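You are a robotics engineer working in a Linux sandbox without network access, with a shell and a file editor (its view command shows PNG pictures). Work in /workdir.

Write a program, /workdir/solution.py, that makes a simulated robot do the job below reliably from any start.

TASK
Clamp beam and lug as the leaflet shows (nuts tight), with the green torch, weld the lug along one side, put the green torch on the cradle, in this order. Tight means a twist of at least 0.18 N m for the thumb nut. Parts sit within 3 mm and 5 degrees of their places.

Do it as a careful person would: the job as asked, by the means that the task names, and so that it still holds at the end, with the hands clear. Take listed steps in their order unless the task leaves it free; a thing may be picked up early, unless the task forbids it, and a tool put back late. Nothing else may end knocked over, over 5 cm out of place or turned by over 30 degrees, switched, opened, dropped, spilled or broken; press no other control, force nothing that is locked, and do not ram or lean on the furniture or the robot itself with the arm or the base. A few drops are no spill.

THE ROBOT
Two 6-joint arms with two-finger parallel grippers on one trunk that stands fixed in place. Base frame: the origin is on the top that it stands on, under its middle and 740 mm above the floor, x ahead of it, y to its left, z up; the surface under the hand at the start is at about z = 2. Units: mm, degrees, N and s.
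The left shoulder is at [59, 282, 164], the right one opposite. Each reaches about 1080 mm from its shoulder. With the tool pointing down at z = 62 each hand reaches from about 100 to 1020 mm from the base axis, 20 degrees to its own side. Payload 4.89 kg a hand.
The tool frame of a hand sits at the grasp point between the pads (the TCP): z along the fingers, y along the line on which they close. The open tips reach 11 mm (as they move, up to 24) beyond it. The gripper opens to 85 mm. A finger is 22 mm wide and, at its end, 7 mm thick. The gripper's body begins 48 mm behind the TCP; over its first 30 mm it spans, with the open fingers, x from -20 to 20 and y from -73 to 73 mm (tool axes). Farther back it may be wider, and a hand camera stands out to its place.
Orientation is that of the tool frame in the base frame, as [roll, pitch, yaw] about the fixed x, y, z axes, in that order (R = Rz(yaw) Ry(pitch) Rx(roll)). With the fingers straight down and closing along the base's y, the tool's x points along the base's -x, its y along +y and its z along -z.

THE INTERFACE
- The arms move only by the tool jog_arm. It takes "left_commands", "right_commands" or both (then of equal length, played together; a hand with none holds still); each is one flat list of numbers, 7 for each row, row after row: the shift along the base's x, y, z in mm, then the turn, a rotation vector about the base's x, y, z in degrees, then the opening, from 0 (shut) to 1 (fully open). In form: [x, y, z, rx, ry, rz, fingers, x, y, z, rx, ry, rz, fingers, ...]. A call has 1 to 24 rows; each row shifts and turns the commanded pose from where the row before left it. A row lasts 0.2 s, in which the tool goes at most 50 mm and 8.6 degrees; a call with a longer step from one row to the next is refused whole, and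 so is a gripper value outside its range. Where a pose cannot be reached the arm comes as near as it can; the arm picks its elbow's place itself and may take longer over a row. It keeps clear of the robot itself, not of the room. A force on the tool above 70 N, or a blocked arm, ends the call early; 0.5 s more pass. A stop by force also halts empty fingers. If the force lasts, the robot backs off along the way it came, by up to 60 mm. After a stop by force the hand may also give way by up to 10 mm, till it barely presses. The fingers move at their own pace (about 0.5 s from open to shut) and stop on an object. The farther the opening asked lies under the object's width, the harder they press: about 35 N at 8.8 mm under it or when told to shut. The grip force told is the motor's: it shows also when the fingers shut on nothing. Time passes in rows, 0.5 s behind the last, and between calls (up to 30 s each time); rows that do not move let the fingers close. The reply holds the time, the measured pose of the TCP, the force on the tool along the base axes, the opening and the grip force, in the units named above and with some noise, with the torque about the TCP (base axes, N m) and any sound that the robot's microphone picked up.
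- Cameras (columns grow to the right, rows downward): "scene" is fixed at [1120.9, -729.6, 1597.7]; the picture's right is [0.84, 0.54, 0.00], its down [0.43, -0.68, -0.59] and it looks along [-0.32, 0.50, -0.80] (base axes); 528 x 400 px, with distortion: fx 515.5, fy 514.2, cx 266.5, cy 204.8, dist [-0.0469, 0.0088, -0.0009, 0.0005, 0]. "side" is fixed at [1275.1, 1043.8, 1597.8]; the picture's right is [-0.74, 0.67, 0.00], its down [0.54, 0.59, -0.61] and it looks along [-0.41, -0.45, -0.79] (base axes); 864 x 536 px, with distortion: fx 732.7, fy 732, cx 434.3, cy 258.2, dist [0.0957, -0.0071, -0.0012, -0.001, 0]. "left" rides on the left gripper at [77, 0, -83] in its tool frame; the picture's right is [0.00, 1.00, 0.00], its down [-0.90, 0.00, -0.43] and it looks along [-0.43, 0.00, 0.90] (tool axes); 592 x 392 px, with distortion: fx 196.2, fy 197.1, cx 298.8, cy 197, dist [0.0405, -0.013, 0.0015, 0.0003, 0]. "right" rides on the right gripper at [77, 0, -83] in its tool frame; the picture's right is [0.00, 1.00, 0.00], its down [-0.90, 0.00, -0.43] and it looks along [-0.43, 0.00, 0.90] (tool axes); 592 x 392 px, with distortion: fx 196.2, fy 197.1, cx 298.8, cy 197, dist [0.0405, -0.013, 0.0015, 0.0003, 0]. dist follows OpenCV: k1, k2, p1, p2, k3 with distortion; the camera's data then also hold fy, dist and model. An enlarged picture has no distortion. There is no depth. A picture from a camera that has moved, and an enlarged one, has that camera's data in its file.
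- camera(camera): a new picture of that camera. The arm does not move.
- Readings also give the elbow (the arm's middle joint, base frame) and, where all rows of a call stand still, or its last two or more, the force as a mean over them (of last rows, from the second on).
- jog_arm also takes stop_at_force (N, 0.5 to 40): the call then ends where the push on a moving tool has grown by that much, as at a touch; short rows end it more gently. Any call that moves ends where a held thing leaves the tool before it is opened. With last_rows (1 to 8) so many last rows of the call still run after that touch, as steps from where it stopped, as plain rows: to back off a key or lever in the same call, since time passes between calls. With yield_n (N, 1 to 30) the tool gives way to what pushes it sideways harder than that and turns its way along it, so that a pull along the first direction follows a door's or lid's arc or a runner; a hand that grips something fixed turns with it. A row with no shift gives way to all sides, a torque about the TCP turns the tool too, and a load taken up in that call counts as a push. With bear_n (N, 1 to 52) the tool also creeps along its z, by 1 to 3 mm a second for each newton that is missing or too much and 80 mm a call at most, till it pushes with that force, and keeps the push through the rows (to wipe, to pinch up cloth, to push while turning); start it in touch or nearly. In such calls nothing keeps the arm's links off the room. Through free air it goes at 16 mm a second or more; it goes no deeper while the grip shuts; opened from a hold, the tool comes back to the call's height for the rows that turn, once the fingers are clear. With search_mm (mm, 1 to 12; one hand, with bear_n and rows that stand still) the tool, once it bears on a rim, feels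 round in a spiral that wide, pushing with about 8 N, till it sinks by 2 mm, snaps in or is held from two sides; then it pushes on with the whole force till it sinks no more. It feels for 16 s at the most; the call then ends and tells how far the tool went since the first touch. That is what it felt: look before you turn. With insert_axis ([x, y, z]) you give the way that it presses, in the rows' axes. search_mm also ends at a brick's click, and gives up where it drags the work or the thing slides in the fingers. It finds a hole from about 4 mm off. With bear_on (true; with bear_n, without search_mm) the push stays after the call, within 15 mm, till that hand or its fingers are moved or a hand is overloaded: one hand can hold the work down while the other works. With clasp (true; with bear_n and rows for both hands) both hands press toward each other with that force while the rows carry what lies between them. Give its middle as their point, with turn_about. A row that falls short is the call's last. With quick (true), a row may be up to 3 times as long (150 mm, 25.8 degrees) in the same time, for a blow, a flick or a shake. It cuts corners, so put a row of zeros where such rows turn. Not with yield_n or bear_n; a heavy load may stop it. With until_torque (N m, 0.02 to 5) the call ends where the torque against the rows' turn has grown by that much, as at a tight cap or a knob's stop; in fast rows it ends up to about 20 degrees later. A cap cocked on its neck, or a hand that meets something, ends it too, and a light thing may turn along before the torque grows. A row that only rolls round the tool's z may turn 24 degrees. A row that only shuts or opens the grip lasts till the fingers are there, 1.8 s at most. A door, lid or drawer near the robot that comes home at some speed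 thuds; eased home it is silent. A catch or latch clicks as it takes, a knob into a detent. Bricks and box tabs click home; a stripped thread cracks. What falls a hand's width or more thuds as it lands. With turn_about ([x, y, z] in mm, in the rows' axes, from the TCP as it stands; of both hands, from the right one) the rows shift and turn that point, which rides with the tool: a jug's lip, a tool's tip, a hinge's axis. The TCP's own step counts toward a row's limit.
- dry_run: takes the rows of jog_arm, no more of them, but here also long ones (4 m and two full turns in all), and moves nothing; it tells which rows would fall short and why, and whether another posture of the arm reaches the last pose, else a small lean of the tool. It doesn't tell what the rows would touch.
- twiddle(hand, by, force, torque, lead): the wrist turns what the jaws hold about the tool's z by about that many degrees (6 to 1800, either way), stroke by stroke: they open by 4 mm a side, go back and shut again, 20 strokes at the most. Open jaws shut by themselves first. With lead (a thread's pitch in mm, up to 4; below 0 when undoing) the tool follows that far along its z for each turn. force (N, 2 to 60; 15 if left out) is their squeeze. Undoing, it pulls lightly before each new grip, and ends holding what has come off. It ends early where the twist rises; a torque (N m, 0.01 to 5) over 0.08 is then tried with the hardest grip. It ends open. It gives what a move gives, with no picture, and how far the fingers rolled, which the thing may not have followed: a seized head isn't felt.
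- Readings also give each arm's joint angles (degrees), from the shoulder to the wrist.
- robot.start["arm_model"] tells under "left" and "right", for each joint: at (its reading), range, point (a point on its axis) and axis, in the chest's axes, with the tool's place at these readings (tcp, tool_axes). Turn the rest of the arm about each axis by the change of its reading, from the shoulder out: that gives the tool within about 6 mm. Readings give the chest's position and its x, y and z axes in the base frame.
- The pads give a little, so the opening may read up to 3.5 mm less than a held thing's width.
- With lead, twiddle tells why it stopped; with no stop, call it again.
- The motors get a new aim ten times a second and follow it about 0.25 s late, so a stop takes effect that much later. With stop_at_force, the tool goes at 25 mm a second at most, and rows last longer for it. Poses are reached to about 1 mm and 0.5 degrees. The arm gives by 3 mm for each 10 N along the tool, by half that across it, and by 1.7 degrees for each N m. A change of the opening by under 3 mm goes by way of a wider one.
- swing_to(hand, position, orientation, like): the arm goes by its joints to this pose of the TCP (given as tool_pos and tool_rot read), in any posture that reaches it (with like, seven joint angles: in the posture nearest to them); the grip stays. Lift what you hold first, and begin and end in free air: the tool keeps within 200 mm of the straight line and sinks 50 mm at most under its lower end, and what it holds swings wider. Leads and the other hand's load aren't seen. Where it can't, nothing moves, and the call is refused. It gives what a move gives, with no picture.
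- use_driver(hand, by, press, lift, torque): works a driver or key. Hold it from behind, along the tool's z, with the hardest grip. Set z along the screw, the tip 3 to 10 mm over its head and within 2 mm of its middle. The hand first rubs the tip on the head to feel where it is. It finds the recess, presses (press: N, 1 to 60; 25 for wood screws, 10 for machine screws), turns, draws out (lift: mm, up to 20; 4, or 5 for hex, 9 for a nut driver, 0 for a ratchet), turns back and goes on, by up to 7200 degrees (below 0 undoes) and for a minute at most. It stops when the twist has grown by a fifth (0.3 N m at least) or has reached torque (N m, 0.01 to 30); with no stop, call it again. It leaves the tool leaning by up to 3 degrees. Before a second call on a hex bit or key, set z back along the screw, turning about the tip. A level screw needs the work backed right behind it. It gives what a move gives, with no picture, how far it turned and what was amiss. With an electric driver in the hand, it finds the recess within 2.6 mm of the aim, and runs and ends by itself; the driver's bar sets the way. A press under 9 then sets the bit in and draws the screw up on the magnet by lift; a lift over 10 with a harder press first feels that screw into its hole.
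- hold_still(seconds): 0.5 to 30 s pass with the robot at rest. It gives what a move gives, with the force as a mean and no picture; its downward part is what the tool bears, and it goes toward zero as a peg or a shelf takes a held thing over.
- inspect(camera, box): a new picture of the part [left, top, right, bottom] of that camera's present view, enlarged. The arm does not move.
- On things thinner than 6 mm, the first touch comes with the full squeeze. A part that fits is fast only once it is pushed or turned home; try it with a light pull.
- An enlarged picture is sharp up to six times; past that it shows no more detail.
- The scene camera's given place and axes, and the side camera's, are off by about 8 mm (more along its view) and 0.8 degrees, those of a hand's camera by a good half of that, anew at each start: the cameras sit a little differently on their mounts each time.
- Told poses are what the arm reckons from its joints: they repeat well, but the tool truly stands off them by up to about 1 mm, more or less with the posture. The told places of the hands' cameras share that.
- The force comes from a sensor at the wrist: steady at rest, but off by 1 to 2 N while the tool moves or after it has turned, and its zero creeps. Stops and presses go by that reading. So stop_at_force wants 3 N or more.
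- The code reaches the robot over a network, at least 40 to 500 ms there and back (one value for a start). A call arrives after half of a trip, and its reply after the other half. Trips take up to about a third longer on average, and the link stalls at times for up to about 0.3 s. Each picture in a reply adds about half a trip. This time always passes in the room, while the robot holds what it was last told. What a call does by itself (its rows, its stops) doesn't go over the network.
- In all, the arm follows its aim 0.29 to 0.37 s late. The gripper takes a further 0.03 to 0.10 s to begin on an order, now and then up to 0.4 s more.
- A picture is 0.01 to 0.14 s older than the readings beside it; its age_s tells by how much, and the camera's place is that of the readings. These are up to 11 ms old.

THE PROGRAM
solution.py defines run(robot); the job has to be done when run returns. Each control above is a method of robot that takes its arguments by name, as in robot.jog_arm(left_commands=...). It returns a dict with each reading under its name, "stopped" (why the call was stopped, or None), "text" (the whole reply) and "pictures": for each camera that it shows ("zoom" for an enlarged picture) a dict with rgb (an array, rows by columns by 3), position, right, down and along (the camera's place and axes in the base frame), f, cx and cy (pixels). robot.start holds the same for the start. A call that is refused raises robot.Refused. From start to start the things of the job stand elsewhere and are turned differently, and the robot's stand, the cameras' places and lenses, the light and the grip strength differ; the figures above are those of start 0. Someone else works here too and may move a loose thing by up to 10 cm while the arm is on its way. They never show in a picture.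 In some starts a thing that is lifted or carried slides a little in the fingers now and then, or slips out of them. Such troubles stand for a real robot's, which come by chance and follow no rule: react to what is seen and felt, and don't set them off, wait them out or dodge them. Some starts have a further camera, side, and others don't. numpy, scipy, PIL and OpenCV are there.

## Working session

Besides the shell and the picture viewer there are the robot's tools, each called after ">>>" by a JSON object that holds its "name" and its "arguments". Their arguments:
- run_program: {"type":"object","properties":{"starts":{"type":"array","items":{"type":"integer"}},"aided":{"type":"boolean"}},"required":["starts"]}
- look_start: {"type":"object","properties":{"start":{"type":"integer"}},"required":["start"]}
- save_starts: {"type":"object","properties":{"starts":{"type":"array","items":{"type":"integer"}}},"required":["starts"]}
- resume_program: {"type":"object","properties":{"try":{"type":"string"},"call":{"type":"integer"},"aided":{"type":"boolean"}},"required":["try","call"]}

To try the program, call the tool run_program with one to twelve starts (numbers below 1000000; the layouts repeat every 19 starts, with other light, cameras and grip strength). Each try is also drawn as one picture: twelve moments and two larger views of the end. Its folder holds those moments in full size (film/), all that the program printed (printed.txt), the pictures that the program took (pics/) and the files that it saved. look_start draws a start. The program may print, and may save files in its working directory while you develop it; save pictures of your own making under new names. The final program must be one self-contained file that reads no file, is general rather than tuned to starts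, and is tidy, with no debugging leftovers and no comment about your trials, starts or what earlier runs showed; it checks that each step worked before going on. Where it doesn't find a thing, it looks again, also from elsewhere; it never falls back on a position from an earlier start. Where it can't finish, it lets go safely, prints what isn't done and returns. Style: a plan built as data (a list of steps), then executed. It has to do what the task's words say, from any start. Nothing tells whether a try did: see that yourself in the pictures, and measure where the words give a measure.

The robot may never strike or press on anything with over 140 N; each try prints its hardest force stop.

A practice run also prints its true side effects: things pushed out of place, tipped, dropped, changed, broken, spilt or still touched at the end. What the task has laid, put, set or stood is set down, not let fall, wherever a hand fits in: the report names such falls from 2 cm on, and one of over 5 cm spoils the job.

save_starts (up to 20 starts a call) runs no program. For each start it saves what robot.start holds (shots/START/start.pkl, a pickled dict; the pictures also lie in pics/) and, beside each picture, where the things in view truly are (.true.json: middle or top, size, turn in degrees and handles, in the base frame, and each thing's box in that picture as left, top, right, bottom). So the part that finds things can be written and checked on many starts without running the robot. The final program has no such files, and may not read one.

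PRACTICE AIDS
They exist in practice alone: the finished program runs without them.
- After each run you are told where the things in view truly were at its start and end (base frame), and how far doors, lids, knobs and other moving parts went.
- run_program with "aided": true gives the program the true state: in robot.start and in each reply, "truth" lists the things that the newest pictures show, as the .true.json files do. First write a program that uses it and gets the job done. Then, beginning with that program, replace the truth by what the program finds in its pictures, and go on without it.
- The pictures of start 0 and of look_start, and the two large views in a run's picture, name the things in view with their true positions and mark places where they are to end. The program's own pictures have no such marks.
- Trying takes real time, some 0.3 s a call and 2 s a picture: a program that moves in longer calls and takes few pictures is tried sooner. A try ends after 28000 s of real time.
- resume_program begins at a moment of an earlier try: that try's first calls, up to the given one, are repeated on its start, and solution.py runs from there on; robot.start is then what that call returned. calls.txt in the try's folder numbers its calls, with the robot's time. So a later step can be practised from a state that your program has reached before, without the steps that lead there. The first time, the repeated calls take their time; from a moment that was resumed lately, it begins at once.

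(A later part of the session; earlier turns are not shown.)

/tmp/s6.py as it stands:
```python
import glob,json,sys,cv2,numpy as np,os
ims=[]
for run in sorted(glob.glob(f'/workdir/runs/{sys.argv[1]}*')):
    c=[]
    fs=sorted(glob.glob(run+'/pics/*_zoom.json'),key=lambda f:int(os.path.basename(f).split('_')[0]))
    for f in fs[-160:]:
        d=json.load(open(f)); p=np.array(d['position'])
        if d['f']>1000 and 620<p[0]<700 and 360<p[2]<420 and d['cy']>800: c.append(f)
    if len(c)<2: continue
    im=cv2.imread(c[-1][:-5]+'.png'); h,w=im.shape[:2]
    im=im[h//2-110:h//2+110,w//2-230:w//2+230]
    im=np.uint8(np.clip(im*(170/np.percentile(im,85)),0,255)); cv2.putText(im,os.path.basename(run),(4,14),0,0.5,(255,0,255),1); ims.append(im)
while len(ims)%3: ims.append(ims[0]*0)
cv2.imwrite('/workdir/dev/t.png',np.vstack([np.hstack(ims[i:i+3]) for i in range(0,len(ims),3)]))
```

>>> {"name": "run_program", "arguments": {"starts": [190,191,192,193,194,195,196,198,199,200,201,202]}}

```text
start 190: the program ran to its end; ended at 1361 s after 743 calls; force stops 0; side effects: none; picture: runs/043_start190/film.png
truly, at the start (base frame, mm): beam shoe middle [377.0, 31.0, 30.0], turned -69.0 degrees; forked strap middle [589.0, -181.0, 30.0], turned 104.0 degrees; beam shoe middle [649.0, 154.0, 30.0], turned -83.0 degrees; forked strap middle [667.0, -41.0, 30.0], turned 172.0 degrees; narrow beam middle [673.0, 254.0, 40.0], turned 107.0 degrees; lifting lug middle [390.0, 510.0, 49.0], turned 90.0 degrees; thumb nut middle [655.0, 498.0, 9.0], turned -53.0 degrees; thumb nut middle [572.0, 469.0, 9.0], turned 76.0 degrees; green torch middle [553.0, 582.0, 63.0], turned 115.0 degrees; cradle top [553.0, 582.0, 69.0], turned 115.0 degrees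; weld card middle [191.0, 330.0, 84.0], turned 90.0 degrees; leaflet middle [214.0, -113.0, 133.0], turned 87.0 degrees
truly, at the end (base frame, mm): beam shoe middle [490.0, 144.0, 89.0], turned -90.0 degrees; forked strap middle [490.0, 171.0, 151.0], turned -90.0 degrees; beam shoe middle [490.0, 356.0, 89.0], turned 90.0 degrees; forked strap middle [490.0, 330.0, 151.0], turned 91.0 degrees; narrow beam middle [489.0, 249.0, 92.0], turned 90.0 degrees; lifting lug middle [390.0, 510.0, 49.0], turned 90.0 degrees; thumb nut middle [490.0, 130.0, 149.0], turned -50.0 degrees; thumb nut middle [490.0, 370.0, 149.0], turned -43.0 degrees; green torch middle [553.0, 582.0, 63.0], turned 115.0 degrees; cradle top [553.0, 582.0, 69.0], turned 115.0 degrees; leaflet middle [214.0, -113.0, 133.0], turned 87.0 degrees; weld card middle [201.0, 330.0, 84.0], turned 90.0 degrees
truly, parts that move: green torch trigger slides from 0 (shut) to 5 (open) mm: -0 at the start, -0 to -0 on the way, -0 at the end; bench welder switch turns from 0 (shut) to 90 (open) degrees: 90 at the start, 90 to 90 on the way, 90 at the end
screw the second nut tight: the nut slipped out of the fingers
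screw the second nut tight: the nut is not where it was
screw the second nut tight: the nut does not get tight
screw the second nut tight: the nut slipped out of the fingers
screw the second nut tight: the nut slipped out of the fingers
screw the second nut tight: the nut slipped out of the fingers
screw the second nut tight: the nut slipped out of the fingers
screw the second nut tight: the nut slipped out of the fingers
Not done: screw the second nut tight; set the lug into the forks; weld the lug along one side; put the torch on its cradle

start 191: the program ran to its end; ended at 1085 s after 519 calls; force stops 0; side effects: none; picture: runs/043_start191/film.png
truly, at the start (base frame, mm): beam shoe middle [596.0, -191.0, 59.0], turned 103.0 degrees; forked strap middle [474.0, -102.0, 47.0], turned -83.0 degrees; beam shoe middle [675.0, -179.0, 54.0], turned -176.0 degrees; forked strap middle [376.0, 45.0, 24.0], turned -29.0 degrees; narrow beam middle [644.0, 142.0, 40.0], turned 108.0 degrees; lifting lug middle [390.0, 510.0, 49.0], turned 90.0 degrees; thumb nut middle [683.0, 303.0, 9.0], turned -129.0 degrees; thumb nut middle [707.0, 404.0, 9.0], turned 6.0 degrees; green torch middle [553.0, 582.0, 63.0], turned 115.0 degrees; cradle top [553.0, 582.0, 69.0], turned 115.0 degrees; leaflet middle [173.0, -66.0, 133.0], turned 85.0 degrees; green torch trigger middle [551.0, 602.0, 85.0], slid to -0.0 (shut 0.0, open 5.0); weld card middle [191.0, 330.0, 84.0], turned 90.0 degrees
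truly, at the end (base frame, mm): beam shoe middle [490.0, 356.0, 89.0], turned 90.0 degrees; forked strap middle [490.0, 329.0, 151.0], turned 90.0 degrees; beam shoe middle [490.0, 144.0, 89.0], turned -91.0 degrees; forked strap middle [490.0, 171.0, 151.0], turned -90.0 degrees; narrow beam middle [490.0, 250.0, 92.0], turned 90.0 degrees; lifting lug middle [490.0, 249.0, 173.0], turned -90.0 degrees; thumb nut middle [490.0, 130.0, 149.0], turned -29.0 degrees; thumb nut middle [490.0, 370.0, 149.0], turned 104.0 degrees; green torch middle [553.0, 583.0, 63.0], turned 115.0 degrees; cradle top [553.0, 582.0, 69.0], turned 115.0 degrees; weld card middle [199.0, 336.0, 84.0], turned 91.0 degrees; leaflet middle [173.0, -66.0, 133.0], turned 85.0 degrees
truly, parts that move: green torch trigger slides from 0 (shut) to 5 (open) mm: -0 at the start, -0 to 5 on the way, -0 at the end; bench welder switch turns from 0 (shut) to 90 (open) degrees: 90 at the start, 90 to 90 on the way, 90 at the end

start 192: the program ran to its end; ended at 1146 s after 615 calls; force stops 0; side effects: none; picture: runs/043_start192/film.png
truly, at the start (base frame, mm): beam shoe middle [619.0, -331.0, 30.0], turned -148.0 degrees; forked strap middle [365.0, 12.0, 24.0], turned -88.0 degrees; beam shoe middle [409.0, -149.0, 59.0], turned 39.0 degrees; forked strap middle [652.0, -63.0, 24.0], turned -12.0 degrees; narrow beam middle [632.0, 192.0, 40.0], turned 90.0 degrees; lifting lug middle [390.0, 410.0, 49.0], turned 90.0 degrees; thumb nut middle [711.0, 336.0, 9.0], turned 136.0 degrees; thumb nut middle [650.0, 351.0, 9.0], turned -50.0 degrees; green torch middle [553.0, 482.0, 63.0], turned 115.0 degrees; cradle top [553.0, 482.0, 69.0], turned 115.0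 degrees; weld card middle [191.0, 230.0, 84.0], turned 90.0 degrees; leaflet middle [187.0, -142.0, 133.0], turned 90.0 degrees; bench welder switch middle [296.0, 682.0, 188.0], turned to 90.0 degrees (shut 0.0, open 90.0); green torch trigger middle [551.0, 502.0, 85.0], slid to -0.0 (shut 0.0, open 5.0)
truly, at the end (base frame, mm): beam shoe middle [490.0, 256.0, 89.0], turned 90.0 degrees; forked strap middle [490.0, 229.0, 151.0], turned 90.0 degrees; beam shoe middle [490.0, 44.0, 89.0], turned -90.0 degrees; forked strap middle [490.0, 71.0, 151.0], turned -90.0 degrees; narrow beam middle [490.0, 150.0, 92.0], turned 90.0 degrees; lifting lug middle [490.0, 150.0, 173.0], turned -90.0 degrees; thumb nut middle [490.0, 30.0, 149.0], turned 160.0 degrees; thumb nut middle [490.0, 270.0, 149.0], turned -29.0 degrees; green torch middle [553.0, 482.0, 63.0], turned 115.0 degrees; cradle top [553.0, 482.0, 69.0], turned 115.0 degrees; leaflet middle [187.0, -142.0, 133.0], turned 90.0 degrees; weld card middle [200.0, 237.0, 84.0], turned 89.0 degrees
truly, parts that move: bench welder switch turns from 0 (shut) to 90 (open) degrees: 90 at the start, 90 to 90 on the way, 90 at the end; green torch trigger slides from 0 (shut) to 5 (open) mm: -0 at the start, -0 to 5 on the way, -0 at the end
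stand the second shoe in its ringed holes: the shoe is not where it was

start 193: the program ran to its end; ended at 1233 s after 568 calls; force stops 0; side effects: none; picture: runs/043_start193/film.png
truly, at the start (base frame, mm): beam shoe middle [610.0, -119.0, 61.0], turned 90.0 degrees; forked strap middle [395.0, -105.0, 24.0], turned -113.0 degrees; beam shoe middle [614.0, 105.0, 33.0], turned -160.0 degrees; forked strap middle [539.0, -123.0, 47.0], turned -92.0 degrees; narrow beam middle [669.0, 273.0, 40.0], turned -107.0 degrees; lifting lug middle [390.0, 510.0, 49.0], turned 90.0 degrees; thumb nut middle [695.0, 109.0, 9.0], turned 125.0 degrees; thumb nut middle [554.0, 479.0, 9.0], turned 109.0 degrees; green torch middle [553.0, 582.0, 63.0], turned 115.0 degrees; cradle top [553.0, 582.0, 69.0], turned 115.0 degrees; green torch trigger middle [551.0, 602.0, 85.0], slid to -0.0 (shut 0.0, open 5.0); leaflet middle [197.0, -92.0, 133.0], turned 101.0 degrees
truly, at the end (base frame, mm): beam shoe middle [490.0, 144.0, 89.0], turned -90.0 degrees; forked strap middle [489.0, 329.0, 151.0], turned 90.0 degrees; beam shoe middle [490.0, 356.0, 89.0], turned 89.0 degrees; forked strap middle [490.0, 171.0, 151.0], turned -90.0 degrees; narrow beam middle [489.0, 250.0, 92.0], turned 90.0 degrees; lifting lug middle [490.0, 250.0, 173.0], turned -90.0 degrees; thumb nut middle [490.0, 130.0, 149.0], turned -166.0 degrees; thumb nut middle [490.0, 370.0, 149.0], turned -155.0 degrees; green torch middle [553.0, 582.0, 63.0], turned 115.0 degrees; cradle top [553.0, 582.0, 69.0], turned 115.0 degrees; weld card middle [200.0, 335.0, 84.0], turned 90.0 degrees; leaflet middle [197.0, -92.0, 133.0], turned 101.0 degrees
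truly, parts that move: green torch trigger slides from 0 (shut) to 5 (open) mm: -0 at the start, -0 to 5 on the way, -0 at the end; bench welder switch turns from 0 (shut) to 90 (open) degrees: 90 at the start, 90 to 90 on the way, 90 at the end

start 194: the program ran to its end; ended at 1208 s after 605 calls; force stops 0; side effects: none; picture: runs/043_start194/film.png
truly, at the start (base frame, mm): beam shoe middle [659.0, -260.0, 61.0], turned 174.0 degrees; forked strap middle [374.0, -47.0, 24.0], turned -72.0 degrees; beam shoe middle [671.0, -70.0, 60.0], turned -74.0 degrees; forked strap middle [396.0, -198.0, 24.0], turned -148.0 degrees; narrow beam middle [686.0, 89.0, 40.0], turned 97.0 degrees; lifting lug middle [390.0, 410.0, 49.0], turned 90.0 degrees; thumb nut middle [693.0, 439.0, 9.0], turned 23.0 degrees; thumb nut middle [648.0, 283.0, 9.0], turned -74.0 degrees; green torch middle [553.0, 482.0, 63.0], turned 115.0 degrees; cradle top [553.0, 482.0, 69.0], turned 115.0 degrees; green torch trigger middle [551.0, 502.0, 85.0], slid to -0.0 (shut 0.0, open 5.0); leaflet middle [184.0, -143.0, 133.0], turned 91.0 degrees
truly, at the end (base frame, mm): beam shoe middle [490.0, 256.0, 89.0], turned 90.0 degrees; forked strap middle [490.0, 72.0, 151.0], turned -90.0 degrees; beam shoe middle [490.0, 44.0, 89.0], turned -90.0 degrees; forked strap middle [490.0, 229.0, 151.0], turned 90.0 degrees; narrow beam middle [489.0, 150.0, 92.0], turned 90.0 degrees; lifting lug middle [490.0, 151.0, 173.0], turned -90.0 degrees; thumb nut middle [490.0, 270.0, 149.0], turned 42.0 degrees; thumb nut middle [490.0, 30.0, 149.0], turned -31.0 degrees; green torch middle [554.0, 482.0, 63.0], turned 115.0 degrees; cradle top [553.0, 482.0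, 69.0], turned 115.0 degrees; leaflet middle [184.0, -143.0, 133.0], turned 91.0 degrees; weld card middle [198.0, 234.0, 84.0], turned 89.0 degrees
truly, parts that move: green torch trigger slides from 0 (shut) to 5 (open) mm: -0 at the start, -0 to 5 on the way, -0 at the end; bench welder switch turns from 0 (shut) to 90 (open) degrees: 90 at the start, 90 to 90 on the way, 90 at the end
weld the lug along one side: the left arm did not arrive (None)

start 195: the program ran to its end; ended at 1104 s after 549 calls; force stops 0; side effects: none; picture: runs/043_start195/film.png
truly, at the start (base frame, mm): beam shoe middle [681.0, -14.0, 59.0], turned -151.0 degrees; forked strap middle [635.0, -152.0, 33.0], turned -32.0 degrees; beam shoe middle [421.0, 27.0, 30.0], turned -152.0 degrees; forked strap middle [552.0, -32.0, 47.0], turned -23.0 degrees; narrow beam middle [697.0, 254.0, 40.0], turned -96.0 degrees; lifting lug middle [390.0, 510.0, 49.0], turned 90.0 degrees; thumb nut middle [637.0, 446.0, 9.0], turned -50.0 degrees; thumb nut middle [713.0, 578.0, 9.0], turned -36.0 degrees; green torch middle [553.0, 582.0, 63.0], turned 115.0 degrees; cradle top [553.0, 582.0, 69.0], turned 115.0 degrees; green torch trigger middle [551.0, 602.0, 85.0], slid to -0.0 (shut 0.0, open 5.0); leaflet middle [205.0, -67.0, 133.0], turned 88.0 degrees
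truly, at the end (base frame, mm): beam shoe middle [490.0, 144.0, 89.0], turned -91.0 degrees; forked strap middle [490.0, 170.0, 151.0], turned -90.0 degrees; beam shoe middle [490.0, 356.0, 89.0], turned 91.0 degrees; forked strap middle [490.0, 329.0, 151.0], turned 91.0 degrees; narrow beam middle [490.0, 250.0, 92.0], turned 90.0 degrees; lifting lug middle [491.0, 249.0, 173.0], turned -90.0 degrees; thumb nut middle [490.0, 130.0, 149.0], turned -34.0 degrees; thumb nut middle [490.0, 370.0, 149.0], turned -25.0 degrees; green torch middle [553.0, 582.0, 63.0], turned 115.0 degrees; cradle top [553.0, 582.0, 69.0], turned 115.0 degrees; weld card middle [200.0, 338.0, 84.0], turned 90.0 degrees; leaflet middle [205.0, -67.0, 133.0], turned 88.0 degrees
truly, parts that move: green torch trigger slides from 0 (shut) to 5 (open) mm: -0 at the start, -0 to 5 on the way, -0 at the end; bench welder switch turns from 0 (shut) to 90 (open) degrees: 90 at the start, 90 to 90 on the way, 90 at the end

start 196: the program ran to its end; ended at 995 s after 524 calls; force stops 0; side effects: none; picture: runs/043_start196/film.png
truly, at the start (base frame, mm): beam shoe middle [687.0, -134.0, 59.0], turned 136.0 degrees; forked strap middle [544.0, -111.0, 47.0], turned -168.0 degrees; beam shoe middle [680.0, 28.0, 59.0], turned -150.0 degrees; forked strap middle [403.0, 1.0, 24.0], turned 84.0 degrees; narrow beam middle [641.0, 244.0, 40.0], turned 94.0 degrees; lifting lug middle [390.0, 510.0, 49.0], turned 90.0 degrees; thumb nut middle [563.0, 451.0, 9.0], turned 12.0 degrees; thumb nut middle [660.0, 481.0, 9.0], turned -175.0 degrees; green torch middle [553.0, 582.0, 63.0], turned 115.0 degrees; cradle top [553.0, 582.0, 69.0], turned 115.0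 degrees; green torch trigger middle [551.0, 602.0, 85.0], slid to -0.0 (shut 0.0, open 5.0); leaflet middle [196.0, -66.0, 133.0], turned 95.0 degrees
truly, at the end (base frame, mm): beam shoe middle [490.0, 144.0, 89.0], turned -91.0 degrees; forked strap middle [491.0, 171.0, 151.0], turned -90.0 degrees; beam shoe middle [490.0, 356.0, 89.0], turned 90.0 degrees; forked strap middle [490.0, 329.0, 151.0], turned 90.0 degrees; narrow beam middle [490.0, 250.0, 92.0], turned 90.0 degrees; lifting lug middle [490.0, 250.0, 173.0], turned -90.0 degrees; thumb nut middle [490.0, 370.0, 149.0], turned -37.0 degrees; thumb nut middle [490.0, 130.0, 149.0], turned -150.0 degrees; green torch middle [553.0, 581.0, 63.0], turned 115.0 degrees; cradle top [553.0, 582.0, 69.0], turned 115.0 degrees; weld card middle [201.0, 333.0, 84.0], turned 90.0 degrees; leaflet middle [196.0, -66.0, 133.0], turned 95.0 degrees
truly, parts that move: green torch trigger slides from 0 (shut) to 5 (open) mm: -0 at the start, -0 to 5 on the way, -0 at the end; bench welder switch turns from 0 (shut) to 90 (open) degrees: 90 at the start, 90 to 90 on the way, 90 at the end

start 198: the program ran to its end; ended at 1322 s after 764 calls; force stops 0; side effects: none; picture: runs/043_start198/film.png
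truly, at the start (base frame, mm): beam shoe middle [683.0, -189.0, 30.0], turned 75.0 degrees; forked strap middle [564.0, -200.0, 23.0], turned -126.0 degrees; beam shoe middle [628.0, 98.0, 30.0], turned -83.0 degrees; forked strap middle [302.0, 342.0, 24.0], turned -23.0 degrees; narrow beam middle [660.0, 259.0, 40.0], turned 103.0 degrees; lifting lug middle [390.0, 510.0, 49.0], turned 90.0 degrees; thumb nut middle [677.0, 416.0, 9.0], turned 48.0 degrees; thumb nut middle [701.0, 526.0, 9.0], turned -162.0 degrees; green torch middle [553.0, 582.0, 63.0], turned 115.0 degrees; cradle top [553.0, 582.0, 69.0], turned 115.0 degrees; leaflet middle [215.0, -102.0, 133.0], turned 91.0 degrees; green torch trigger middle [551.0, 602.0, 85.0], slid to -0.0 (shut 0.0, open 5.0)
truly, at the end (base frame, mm): beam shoe middle [490.0, 144.0, 89.0], turned -91.0 degrees; forked strap middle [490.0, 329.0, 151.0], turned 90.0 degrees; beam shoe middle [490.0, 356.0, 89.0], turned 90.0 degrees; forked strap middle [490.0, 170.0, 151.0], turned -91.0 degrees; narrow beam middle [489.0, 251.0, 92.0], turned 90.0 degrees; lifting lug middle [491.0, 250.0, 173.0], turned -90.0 degrees; thumb nut middle [490.0, 130.0, 149.0], turned 75.0 degrees; thumb nut middle [490.0, 370.0, 149.0], turned -149.0 degrees; green torch middle [554.0, 582.0, 63.0], turned 115.0 degrees; cradle top [553.0, 582.0, 69.0], turned 115.0 degrees; leaflet middle [215.0, -102.0, 133.0], turned 91.0 degrees; weld card middle [201.0, 335.0, 84.0], turned 90.0 degrees
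truly, parts that move: green torch trigger slides from 0 (shut) to 5 (open) mm: -0 at the start, -0 to 5 on the way, -0 at the end; bench welder switch turns from 0 (shut) to 90 (open) degrees: 90 at the start, 90 to 90 on the way, 90 at the end
lay the beam into the shoes: the beam slipped out of the fingers

start 199: the program ran to its end; ended at 1254 s after 615 calls; force stops 0; side effects: none; picture: runs/043_start199/film.png
truly, at the start (base frame, mm): beam shoe middle [591.0, -198.0, 59.0], turned 136.0 degrees; forked strap middle [702.0, -94.0, 24.0], turned 103.0 degrees; beam shoe middle [652.0, 33.0, 59.0], turned -84.0 degrees; forked strap middle [423.0, -90.0, 32.0], turned 179.0 degrees; narrow beam middle [668.0, 291.0, 40.0], turned 70.0 degrees; lifting lug middle [390.0, 510.0, 49.0], turned 90.0 degrees; thumb nut middle [508.0, 476.0, 9.0], turned -123.0 degrees; thumb nut middle [584.0, 451.0, 9.0], turned 63.0 degrees; green torch middle [553.0, 582.0, 63.0], turned 115.0 degrees; cradle top [553.0, 582.0, 69.0], turned 115.0 degrees; leaflet middle [198.0, -45.0, 133.0], turned 79.0 degrees; green torch trigger middle [551.0, 602.0, 85.0], slid to -0.0 (shut 0.0, open 5.0)
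truly, at the end (base frame, mm): beam shoe middle [490.0, 356.0, 89.0], turned 90.0 degrees; forked strap middle [490.0, 171.0, 151.0], turned -90.0 degrees; beam shoe middle [490.0, 144.0, 89.0], turned -90.0 degrees; forked strap middle [490.0, 329.0, 151.0], turned 90.0 degrees; narrow beam middle [489.0, 250.0, 92.0], turned -90.0 degrees; lifting lug middle [490.0, 251.0, 173.0], turned -90.0 degrees; thumb nut middle [490.0, 370.0, 149.0], turned -124.0 degrees; thumb nut middle [490.0, 130.0, 149.0], turned 25.0 degrees; green torch middle [553.0, 582.0, 63.0], turned 115.0 degrees; cradle top [553.0, 582.0, 69.0], turned 115.0 degrees; weld card middle [194.0, 328.0, 84.0], turned 98.0 degrees; leaflet middle [198.0, -45.0, 133.0], turned 79.0 degrees
truly, parts that move: green torch trigger slides from 0 (shut) to 5 (open) mm: -0 at the start, -0 to 5 on the way, -0 at the end; bench welder switch turns from 0 (shut) to 90 (open) degrees: 90 at the start, 90 to 90 on the way, 90 at the end
stand the first shoe in its ringed holes: the shoe is not where it was
weld the lug along one side: the right arm did not arrive (None)

start 200: the program ran to its end; ended at 1242 s after 595 calls; force stops 0; side effects: none; picture: runs/043_start200/film.png
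truly, at the start (base frame, mm): beam shoe middle [693.0, -154.0, 30.0], turned -91.0 degrees; forked strap middle [351.0, 118.0, 24.0], turned -101.0 degrees; beam shoe middle [610.0, -34.0, 61.0], turned 90.0 degrees; forked strap middle [380.0, -101.0, 24.0], turned -114.0 degrees; narrow beam middle [673.0, 171.0, 40.0], turned 125.0 degrees; lifting lug middle [390.0, 510.0, 49.0], turned 90.0 degrees; thumb nut middle [474.0, 474.0, 9.0], turned 139.0 degrees; thumb nut middle [443.0, 624.0, 9.0], turned -73.0 degrees; green torch middle [553.0, 582.0, 63.0], turned 115.0 degrees; cradle top [553.0, 582.0, 69.0], turned 115.0 degrees; leaflet middle [184.0, -66.0, 133.0], turned 90.0 degrees; green torch trigger middle [551.0, 602.0, 85.0], slid to -0.0 (shut 0.0, open 5.0)
truly, at the end (base frame, mm): beam shoe middle [490.0, 356.0, 89.0], turned 89.0 degrees; forked strap middle [490.0, 172.0, 151.0], turned -90.0 degrees; beam shoe middle [490.0, 144.0, 89.0], turned -90.0 degrees; forked strap middle [490.0, 329.0, 151.0], turned 90.0 degrees; narrow beam middle [489.0, 250.0, 92.0], turned 90.0 degrees; lifting lug middle [490.0, 250.0, 173.0], turned -90.0 degrees; thumb nut middle [490.0, 130.0, 149.0], turned 133.0 degrees; thumb nut middle [490.0, 370.0, 149.0], turned 6.0 degrees; green torch middle [553.0, 582.0, 63.0], turned 115.0 degrees; cradle top [553.0, 582.0, 69.0], turned 115.0 degrees; weld card middle [201.0, 338.0, 84.0], turned 90.0 degrees; leaflet middle [184.0, -66.0, 133.0], turned 90.0 degrees
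truly, parts that move: green torch trigger slides from 0 (shut) to 5 (open) mm: -0 at the start, -0 to 5 on the way, -0 at the end; bench welder switch turns from 0 (shut) to 90 (open) degrees: 90 at the start, 90 to 90 on the way, 90 at the end

start 201: the program ran to its end; ended at 1185 s after 613 calls; force stops 0; side effects: none; picture: runs/043_start201/film.png
truly, at the start (base frame, mm): beam shoe middle [574.0, -301.0, 59.0], turned 132.0 degrees; forked strap middle [685.0, -240.0, 24.0], turned 89.0 degrees; beam shoe middle [610.0, -134.0, 61.0], turned 90.0 degrees; forked strap middle [413.0, -165.0, 29.0], turned 89.0 degrees; narrow beam middle [671.0, 19.0, 40.0], turned 96.0 degrees; lifting lug middle [390.0, 410.0, 49.0], turned 90.0 degrees; thumb nut middle [650.0, 172.0, 9.0], turned 24.0 degrees; thumb nut middle [608.0, 376.0, 9.0], turned 38.0 degrees; green torch middle [553.0, 482.0, 63.0], turned 115.0 degrees; cradle top [553.0, 482.0, 69.0], turned 115.0 degrees; weld card middle [191.0, 230.0, 84.0], turned 90.0 degrees; leaflet middle [273.0, -161.0, 133.0], turned 94.0 degrees; green torch trigger middle [551.0, 502.0, 85.0], slid to -0.0 (shut 0.0, open 5.0)
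truly, at the end (base frame, mm): beam shoe middle [490.0, 44.0, 89.0], turned -91.0 degrees; forked strap middle [490.0, 230.0, 151.0], turned 90.0 degrees; beam shoe middle [490.0, 256.0, 89.0], turned 89.0 degrees; forked strap middle [490.0, 71.0, 151.0], turned -91.0 degrees; narrow beam middle [490.0, 150.0, 92.0], turned 90.0 degrees; lifting lug middle [490.0, 150.0, 173.0], turned -90.0 degrees; thumb nut middle [490.0, 30.0, 149.0], turned 151.0 degrees; thumb nut middle [490.0, 270.0, 149.0], turned 138.0 degrees; green torch middle [554.0, 483.0, 63.0], turned 115.0 degrees; cradle top [553.0, 482.0, 69.0], turned 115.0 degrees; leaflet middle [273.0, -161.0, 133.0], turned 94.0 degrees; weld card middle [200.0, 236.0, 84.0], turned 89.0 degrees
truly, parts that move: green torch trigger slides from 0 (shut) to 5 (open) mm: -0 at the start, -0 to 5 on the way, -0 at the end; bench welder switch turns from 0 (shut) to 90 (open) degrees: 90 at the start, 90 to 90 on the way, 90 at the end

start 202: the program ran to its end; ended at 1216 s after 597 calls; force stops 0; side effects: none; picture: runs/043_start202/film.png
truly, at the start (base frame, mm): beam shoe middle [600.0, -355.0, 30.0], turned 83.0 degrees; forked strap middle [377.0, -90.0, 24.0], turned -134.0 degrees; beam shoe middle [636.0, -48.0, 30.0], turned 44.0 degrees; forked strap middle [383.0, -202.0, 24.0], turned -76.0 degrees; narrow beam middle [647.0, 173.0, 40.0], turned -80.0 degrees; lifting lug middle [390.0, 410.0, 49.0], turned 90.0 degrees; thumb nut middle [702.0, 350.0, 9.0], turned 10.0 degrees; thumb nut middle [642.0, 352.0, 9.0], turned -123.0 degrees; green torch middle [553.0, 482.0, 63.0], turned 115.0 degrees; cradle top [553.0, 482.0, 69.0], turned 115.0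 degrees; weld card middle [191.0, 230.0, 84.0], turned 90.0 degrees; green torch trigger middle [551.0, 502.0, 85.0], slid to -0.0 (shut 0.0, open 5.0); bench welder switch middle [296.0, 682.0, 188.0], turned to 90.0 degrees (shut 0.0, open 90.0)
truly, at the end (base frame, mm): beam shoe middle [490.0, 256.0, 89.0], turned 90.0 degrees; forked strap middle [490.0, 71.0, 151.0], turned -91.0 degrees; beam shoe middle [490.0, 44.0, 89.0], turned -91.0 degrees; forked strap middle [489.0, 229.0, 151.0], turned 90.0 degrees; narrow beam middle [490.0, 150.0, 92.0], turned -90.0 degrees; lifting lug middle [490.0, 149.0, 173.0], turned -90.0 degrees; thumb nut middle [490.0, 30.0, 149.0], turned 36.0 degrees; thumb nut middle [490.0, 270.0, 149.0], turned -101.0 degrees; green torch middle [552.0, 481.0, 63.0], turned 115.0 degrees; cradle top [553.0, 482.0, 69.0], turned 115.0 degrees; leaflet middle [217.0, -201.0, 133.0], turned 90.0 degrees; weld card middle [200.0, 236.0, 84.0], turned 89.0 degrees
truly, parts that move: green torch trigger slides from 0 (shut) to 5 (open) mm: -0 at the start, -0 to 5 on the way, -0 at the end; bench welder switch turns from 0 (shut) to 90 (open) degrees: 90 at the start, 90 to 90 on the way, 90 at the end
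```

```bash
cd /workdir; python /tmp/s6.py 043; grep -n "twiddle" runs/043_start190/calls.txt | cut -c1-400; sed -n '/^def screw/,/^def /p' src/*.py; sed -n '/^def tighten/,/^def /p' src/*.py
```

```text
399:399 640.0 s twiddle
400:400 697.7 s twiddle
588:588 1037.6 s twiddle
589:589 1098.1 s twiddle
590:590 1100.4 s twiddle
591:591 1102.6 s twiddle
def screw_on(rig, arm):
    """Runs the nut down from the top of its stud, and tightens it."""
    if angle_between(arm.pose[:3, 2], -Z) > 5:
        raise Trouble("the nut has turned in the fingers")
    arm.held, arm.way_out = None, [arm.pose @ APPROACH]
    for _ in range(4):
        reply = rig.call("twiddle", hand=arm.side, by=1800, force=15, torque=0.3, lead=THREAD_PITCH)
        arm.aim, arm.asked_opening = arm.pose, arm.opening
        if "rose to the torque" in reply["text"]:
            return
    raise Trouble("the nut does not get tight")


def put(rig, arm, stance):
```

View /workdir/dev/t.png

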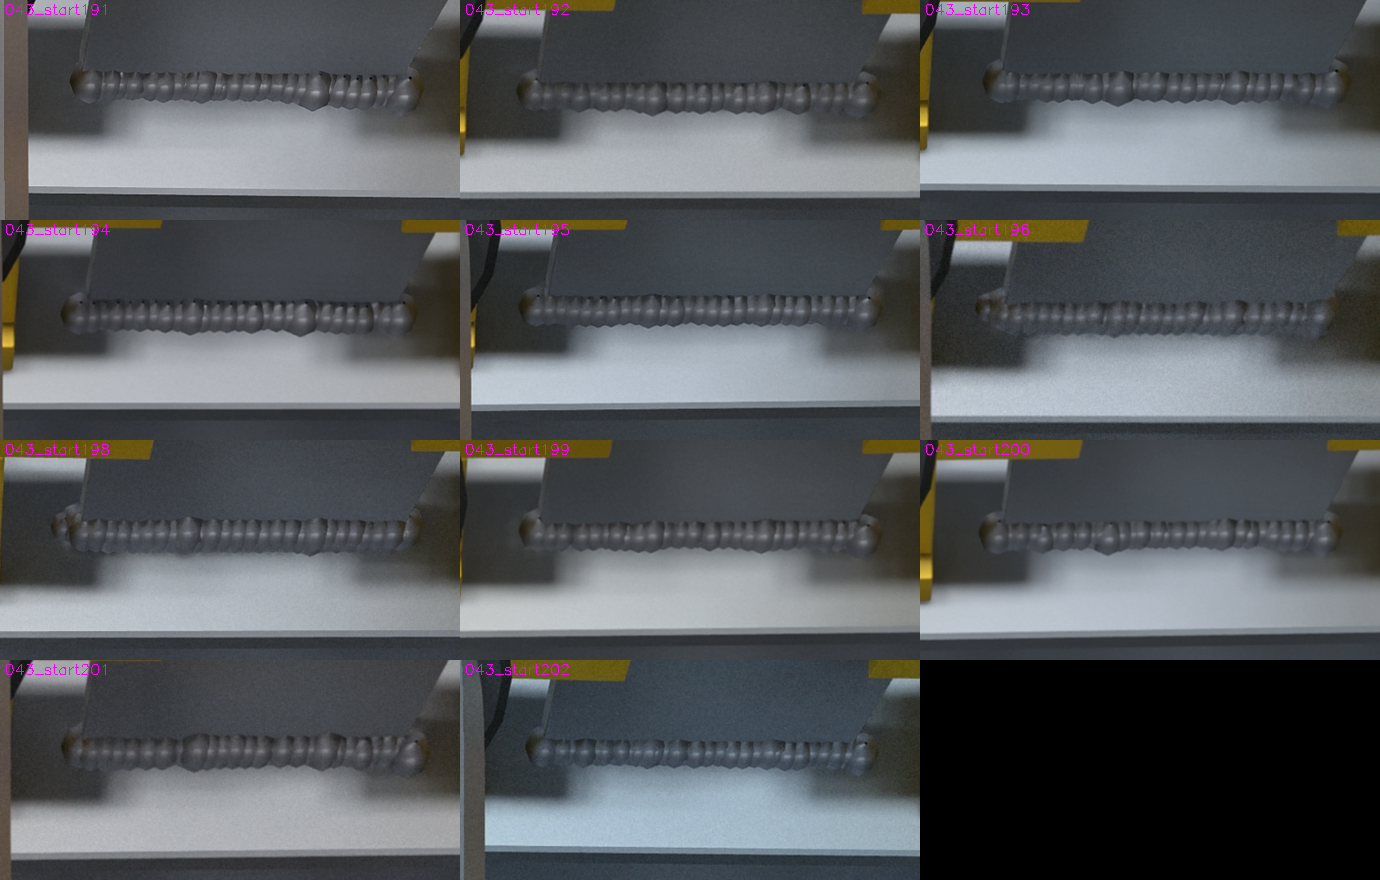

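```bash
cd /workdir; cat src/i_handling.py src/k_plan.py
```

```text
# ---------------------------------------------------------------- taking things and putting them down

FIXTURES = ("plate", "board", "holder", "cradle")
SIGNS = ("card", "leaflet")
CLOSE_PLAY = (3, 3, 3, 2, 2, 2)
CLOSE_VIEW_PLAY = (0.7, 0.7, 0.7, 0.08, 0.08, 0.08)
SLIDE = (13, 0, 13, 0, 20, 0)
HOVER, OVERTRAVEL = 8, 2.5
DRAG_PRESS, DRAG_DEPTH, ARM_GIVE = 10, 19, 0.25


def measure(rig, thing, guess=lambda views: ()):
    """Fits a thing to close pictures, among the things that stand fast. Tells whether the pictures bear it out."""
    rig.call("hold_still", seconds=0.5)
    views, others = rig.views_of(thing), rig.all_but(thing)
    landmarks = [other for other in others if other.name in FIXTURES or other in rig.fitted]
    freedom = np.array([1, 1, 1, 0, 0, 0] if thing.name == "nut" else [1] * 6) + 1e-4
    best, found = PLAUSIBLE, None
    for retry in (False, True):
        seen = thing.at(thing.pose)
        if retry:
            guesses = itertools.chain([thing.pose], guess(views))
            seen.pose = best_fit(views, thing, guesses, freedom * FREE, others, CLEAR)[1]
        for view in views:
            view.mounted(rig.mounts[view.camera])
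        fit(views, {seen: freedom * CLOSE_PLAY}, landmarks, others, (2.5, 2, 1.5, 1, 0.7), CLOSE_VIEW_PLAY)
        score = support(views, seen, others)[0]
        if score > best:
            best, found = score + 0.05, seen.pose
        if score > CLEAR:
            break
    if found is not None:
        thing.pose = found
    return found is not None


def measure_grip(rig, arm):
    """Finds out how the held thing sits in the fingers. Gives by how many mm or degrees that has changed."""
    thing, before = arm.held, arm.grip
    seen = measure(rig, thing, lambda views: shaken_guesses(views, thing, arm.pose, SLIDE, rig.all_but(thing)))
    rig.check_hold(arm)
    if not seen:
        raise Trouble(f"the {thing.name} cannot be made out in the fingers")
    arm.grip = inverse(arm.pose) @ thing.pose
    return max(gap(before, arm.grip))


def check_signs(rig):
    """Takes pictures of the bench with the arms out of the way, and notes where the signs now stand."""
    views = overview(rig)
    for sign in [thing for thing in rig.things if thing.name in SIGNS]:
        if support(views, sign, rig.things, 1.5)[0] < SURE:
            find(rig, views, sign)
    return views


def check_bench(rig):
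    """Makes sure that the loose things are where they were, and finds those that are not."""
    views = check_signs(rig)
    for thing in rig.all_but(*rig.fitted):
        score, count = support(views, thing, rig.things, 1.5)
        if thing.name in PARTS and count > 40 and score < 0.3:
            rig.unsettled.setdefault(thing, thing.middle[None])
    for thing, trail in rig.unsettled.items():
        below = trail[:1] * [1, 1, 0.5]
        views += [rig.look(camera, below[0], thing.solid.radius + 90)
                  for camera in rig.finders if rig.finder(camera).shows(below).all()]
    find_all(rig, views, list(rig.unsettled))


def take(rig, arm, thing, grasp, stance):
    rig.park(rig.other(arm))
    rig.set_fingers(arm, stance.opening)
    thing.pose = stance.place.pose
    rig.failures.append((arm, thing.pose @ grasp.pose))
    rig.travel(arm, arm.joints_for(thing.pose @ grasp.pose @ APPROACH)[0])
    rig.unsettled[thing] = thing.middle[None]
    upside_down = [thing.pose @ pose(21 * Z, spin(180 * X))] if thing.name == "nut" else []
    if not measure(rig, thing, lambda views: upside_down) or max(gap(thing.pose, stance.place.pose)) > 8:
        rig.failures.pop()
        raise Trouble(f"the {thing.name} is not where it was")

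    tool = thing.pose @ grasp.pose
    rig.move(arm, tool @ APPROACH)
    arm.way_out = [arm.pose]
    if rig.feel_to(arm, tool, 8, 20) > 2.5:
        raise Trouble(f"the fingers met something on their way to the {thing.name}")
    rig.set_fingers(arm, 0)
    if not -4.5 < arm.opening - grasp.width < 2.5 or arm.opening < 1.5:
        raise Trouble(f"the fingers missed the {thing.name}")

    rig.failures.pop()
    arm.held, arm.grip, arm.held_width = thing, inverse(grasp.pose), arm.opening
    arm.held_from, arm.way_out = replace(stance, place=replace(stance.place, pose=thing.pose)), []
    rig.move(arm, shifted(arm.pose, stance.lift), 0.15)
    measure_grip(rig, arm)


def line_up(rig, arm, place):
    """Brings the held thing to a pose, looking and correcting."""
    for tolerance in (0.5, 0.6, 0.8, 1, 1.5):
        rig.move(arm, place @ inverse(arm.grip), 0.2, stop_at_force=25)
        if measure_grip(rig, arm) < tolerance:
            return
    raise Trouble(f"the {arm.held.name} does not keep its place in the fingers")


def lower(rig, arm, place):
    """Carries the held thing over a place, and lets it down till it is felt to rest there."""
    hover = shifted(place.pose, (place.lead_in + HOVER) * Z)
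    rig.travel(arm, arm.joints_for(shifted(hover, 25 * Z) @ inverse(arm.grip))[0])
    measure_grip(rig, arm)
    for aside in (0 * X, 0 * X, X, -X, Y, -Y):
        line_up(rig, arm, shifted(hover, aside))
        goal = shifted(place.pose, aside) @ inverse(arm.grip)
        rig.move(arm, shifted(goal, (place.lead_in + 5) * Z))
        if rig.feel_to(arm, shifted(goal, -OVERTRAVEL * Z), 8, 8) < OVERTRAVEL + (2 if place.is_seat else 6):
            return
        rig.move(arm, shifted(goal, (place.lead_in + HOVER) * Z), 0.1)
        measure_grip(rig, arm)
    raise Trouble(f"the {arm.held.name} does not go down into its place")


def let_go(rig, arm, opening):
    """Opens the fingers that far, and farther where there is room, and draws them back."""
    arm.held, arm.way_out = None, [arm.pose @ APPROACH]
    joints = arm.joints_for(in_steps([arm.pose, *arm.way_out]))
    wider = [wide for wide in np.minimum(opening + np.array([12, 25, 45]), FULL_OPENING)
             if rig.room(arm, joints, wide)[1].min() > 5]
    rig.set_fingers(arm, max([opening, *wider]))
    withdraw(rig, arm)


def withdraw(rig, arm):
    if arm.way_out:
        rig.follow(arm, arm.way_out, 0.25)
        arm.way_out = []


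def screw_on(rig, arm):
    """Runs the nut down from the top of its stud, and tightens it."""
    if angle_between(arm.pose[:3, 2], -Z) > 5:
        raise Trouble("the nut has turned in the fingers")
    arm.held, arm.way_out = None, [arm.pose @ APPROACH]
    for _ in range(4):
        reply = rig.call("twiddle", hand=arm.side, by=1800, force=15, torque=0.3, lead=THREAD_PITCH)
        arm.aim, arm.asked_opening = arm.pose, arm.opening
        if "rose to the torque" in reply["text"]:
            return
    raise Trouble("the nut does not get tight")


def put(rig, arm, stance):
    thing, place = arm.held, stance.place.pose
    try:
        lower(rig, arm, stance.place)
    except Trouble:
        if arm.held:
            rig.failures.append((arm, place @ inverse(arm.grip)))
        raise
    if thing.name == "nut" and stance.place.is_seat:
        screw_on(rig, arm)
        place = thing.pose = shifted(place, (POST_TOP + STRAP_THICKNESS - STUD_TOP) * Z)
    let_go(rig, arm, stance.opening)
    if not stance.place.is_seat:
        return
    if not measure(rig, thing):
        raise Trouble(f"the {thing.name} is not where it was put")
    del rig.unsettled[thing]
    distance, angle = gap(thing.pose, place)
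    if distance > 2.2 or angle > 3.5:
        raise Trouble(f"the {thing.name} sits {distance:.1f} mm and {angle:.1f} degrees off its place")


def put_back(rig, arm):
    """Sets the held thing down where it came from, by feel alone if it cannot be lined up."""
    place = arm.held_from.place
    try:
        lower(rig, arm, place)
    except Trouble:
        if not arm.held:
            raise
        goal = place.pose @ inverse(arm.grip)
        rig.travel(arm, arm.joints_for(shifted(goal, (place.lead_in + 30) * Z))[0])
        rig.feel_to(arm, goal, 5, 12)
    let_go(rig, arm, arm.held_from.opening)


def free_hands(rig):
    """Puts back what the hands hold, and draws them away."""
    for arm in (rig.arms["right"], rig.arms["left"]):
        if arm.held:
            put_back(rig, arm)
        elif arm.way_out:
            rig.set_fingers(arm, max(arm.asked_opening, arm.opening + 12 * (arm.squeeze > 3)))
            withdraw(rig, arm)
        rig.park(arm)


def drag(rig, arm, shift):
    """Lets the finger tips down on a thing, and keeps them pressed on it through a shift, or till it drops away."""
    count, unloaded, lowest = int(np.linalg.norm(shift) / 8) + 1, arm.force[2], arm.pose[2, 3] - DRAG_DEPTH
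    for share in [0] * 5 + [1 / count] * count:
        rise = np.clip((arm.force[2] - unloaded - DRAG_PRESS) * ARM_GIVE, -3, 3)
        if rig.follow(arm, [shifted(arm.aim, share * shift + rise * Z)], stop_at_force=16) or arm.pose[2, 3] < lowest:
            return


def push(rig, arm, frames, opening):
    """Slides a thing with the finger tips. The poses are: above, near it, touching, at the end, off it, above."""
    rig.set_fingers(arm, opening)
    rig.failures.append((arm, frames[2]))
    rig.travel(arm, arm.joints_for(frames[0])[0])
    arm.way_out = frames[:1]
    near, touching, end = frames[1:4]
    if rig.feel_to(arm, near, 8, 20) < 3:
        if near[2, 3] > touching[2, 3] + 1:
            drag(rig, arm, end[:3, 3] - touching[:3, 3])
        else:
            rig.feel_to(arm, touching, 12, 18)
            rig.feel_to(arm, end, 12, 18)
        arm.way_out = [arm.pose @ inverse(end) @ frame for frame in frames[4:]]
    withdraw(rig, arm)


def fit_part(rig, name):
    """Brings a loose part to its seat. If need be it is first shoved clear, or put down for a change of grip."""
    for _ in range(9):
        check_bench(rig)
        loose = [thing for thing in rig.all_but(*rig.fitted) if thing.name == name]
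        transfer = choose_transfer(rig, loose)
        if not transfer:
            touch, shift = choose_shove(rig, loose[0])
            rig.unsettled[loose[0]] = loose[0].middle[None]
            push(rig, touch.arm, touch.shoving_way(shift), SHOVING_OPENING)
            continue
        take(rig, transfer.arm, transfer.thing, transfer.grasp, transfer.take)
        put(rig, transfer.arm, transfer.leave)
        if transfer.leave.place.is_seat:
            if name == "shoe":
                transfer.thing.pose = transfer.leave.place.pose
            rig.fitted.append(transfer.thing)
            return
    raise DeadEnd(f"the {name} does not come to lie so that it can be fitted")


# ---------------------------------------------------------------- the plan

ATTEMPTS, DEAD_ENDS = 8, 2


@dataclass
class Step:
    """A step that tidies up is taken even where an earlier step has failed."""
    title: str
    action: object
    arguments: tuple = ()
    tidies_up: bool = False


PLAN = [
    Step("look the bench over", survey),
    Step("stand the first shoe in its ringed holes", fit_part, ("shoe",)),
    Step("stand the second shoe in its ringed holes", fit_part, ("shoe",)),
    Step("lay the beam into the shoes", fit_part, ("beam",)),
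    Step("put the first strap on its stud", fit_part, ("strap",)),
    Step("put the second strap on its stud", fit_part, ("strap",)),
    Step("screw the first nut tight", fit_part, ("nut",)),
    Step("screw the second nut tight", fit_part, ("nut",)),
    Step("set the lug into the forks", fit_part, ("lug",)),
    Step("weld the lug along one side", weld),
    Step("put the torch on its cradle", hang_up_torch),
    Step("leave the card and the leaflet where they stood", restore_signs, tidies_up=True),
    Step("take the hands away", free_hands, tidies_up=True),
]


def carry_out(rig, step):
    troubles = []
    while len(troubles) < ATTEMPTS and sum(isinstance(trouble, DeadEnd) for trouble in troubles) < DEAD_ENDS:
        try:
            if troubles or step.tidies_up:
                free_hands(rig)
            step.action(rig, *step.arguments)
            return True
        except (Trouble, rig.robot.Refused) as trouble:
            print(f"{step.title}: {trouble}")
            troubles.append(trouble)
    return False


def run(robot):
    rig, not_done = Rig(robot), []
    for step in PLAN:
        if (not_done and not step.tidies_up) or not carry_out(rig, step):
            not_done.append(step.title)
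    if not_done:
        print("Not done: " + "; ".join(not_done))
```

```bash
cd /workdir; ls runs/043_start190 | head; sed -n 575,612p runs/043_start190/calls.txt | cut -c1-200; grep -rhi -o "[^.]*\(rolled\|twist\|torque asked\|rose to\)[^.]*\." runs/*/printed.txt 2>/dev/null | sed 's/[0-9.-]\+/N/g' | sort | uniq -c | sort -rn | head -20; for s in 191 192 193 194 195 196 198 199 200 201 202; do grep -B1 twiddle runs/043_start$s/calls.txt | awk '{printf "%s%s ", $2, ($4=="twiddle"?"T":"")}'; echo; done
```

```text
calls.txt
film
film.png
pics
printed.txt
solution.py
575 963.8 s hold_still
576 964.0 s inspect
577 964.3 s inspect
578 964.6 s inspect
579 967.1 s jog_arm
580 968.2 s hold_still
581 968.4 s inspect
582 968.7 s inspect
583 969.0 s inspect
584 969.5 s inspect
585 971.5 s jog_arm
586 972.6 s hold_still
587 974.7 s jog_arm
588 1037.6 s twiddle
589 1098.1 s twiddle
590 1100.4 s twiddle
591 1102.6 s twiddle
592 1103.8 s jog_arm
593 1107.5 s jog_arm
594 1111.3 s jog_arm
595 1113.9 s jog_arm
596 1114.0 s inspect
597 1114.2 s inspect
598 1114.5 s inspect
599 1114.8 s inspect
600 1115.1 s inspect
601 1115.4 s inspect
602 1115.9 s inspect
603 1116.2 s inspect
604 1116.5 s inspect
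605 1116.9 s inspect
606 1129.6 s jog_arm
607 1132.4 s jog_arm
608 1133.5 s hold_still
609 1133.7 s inspect
610 1134.0 s inspect
611 1134.3 s inspect
612 1134.6 s inspect
497.0 559.7T 615.0T  674.7 738.0T 795.1T 
593.5 656.2T 712.8T  767.2 830.1T 896.4T 
623.9 688.9T 748.7T  810.5 876.1T 934.4T 
498.9 563.8T 622.1T  684.0 747.0T 805.0T 
539.2 601.4T 657.0T  716.2 777.7T 834.3T 
435.1 497.8T 555.2T  614.0 676.0T 732.9T 
766.9 829.1T 886.0T  939.8 1002.1T 1068.8T 
529.7 592.5T 648.9T  710.6 771.7T 836.4T 
572.4 637.1T 697.1T  836.5 901.2T 970.5T 
607.6 673.4T 731.2T  788.5 854.4T 913.8T 
639.8 704.3T 763.2T  823.2 886.9T 945.8T 
```

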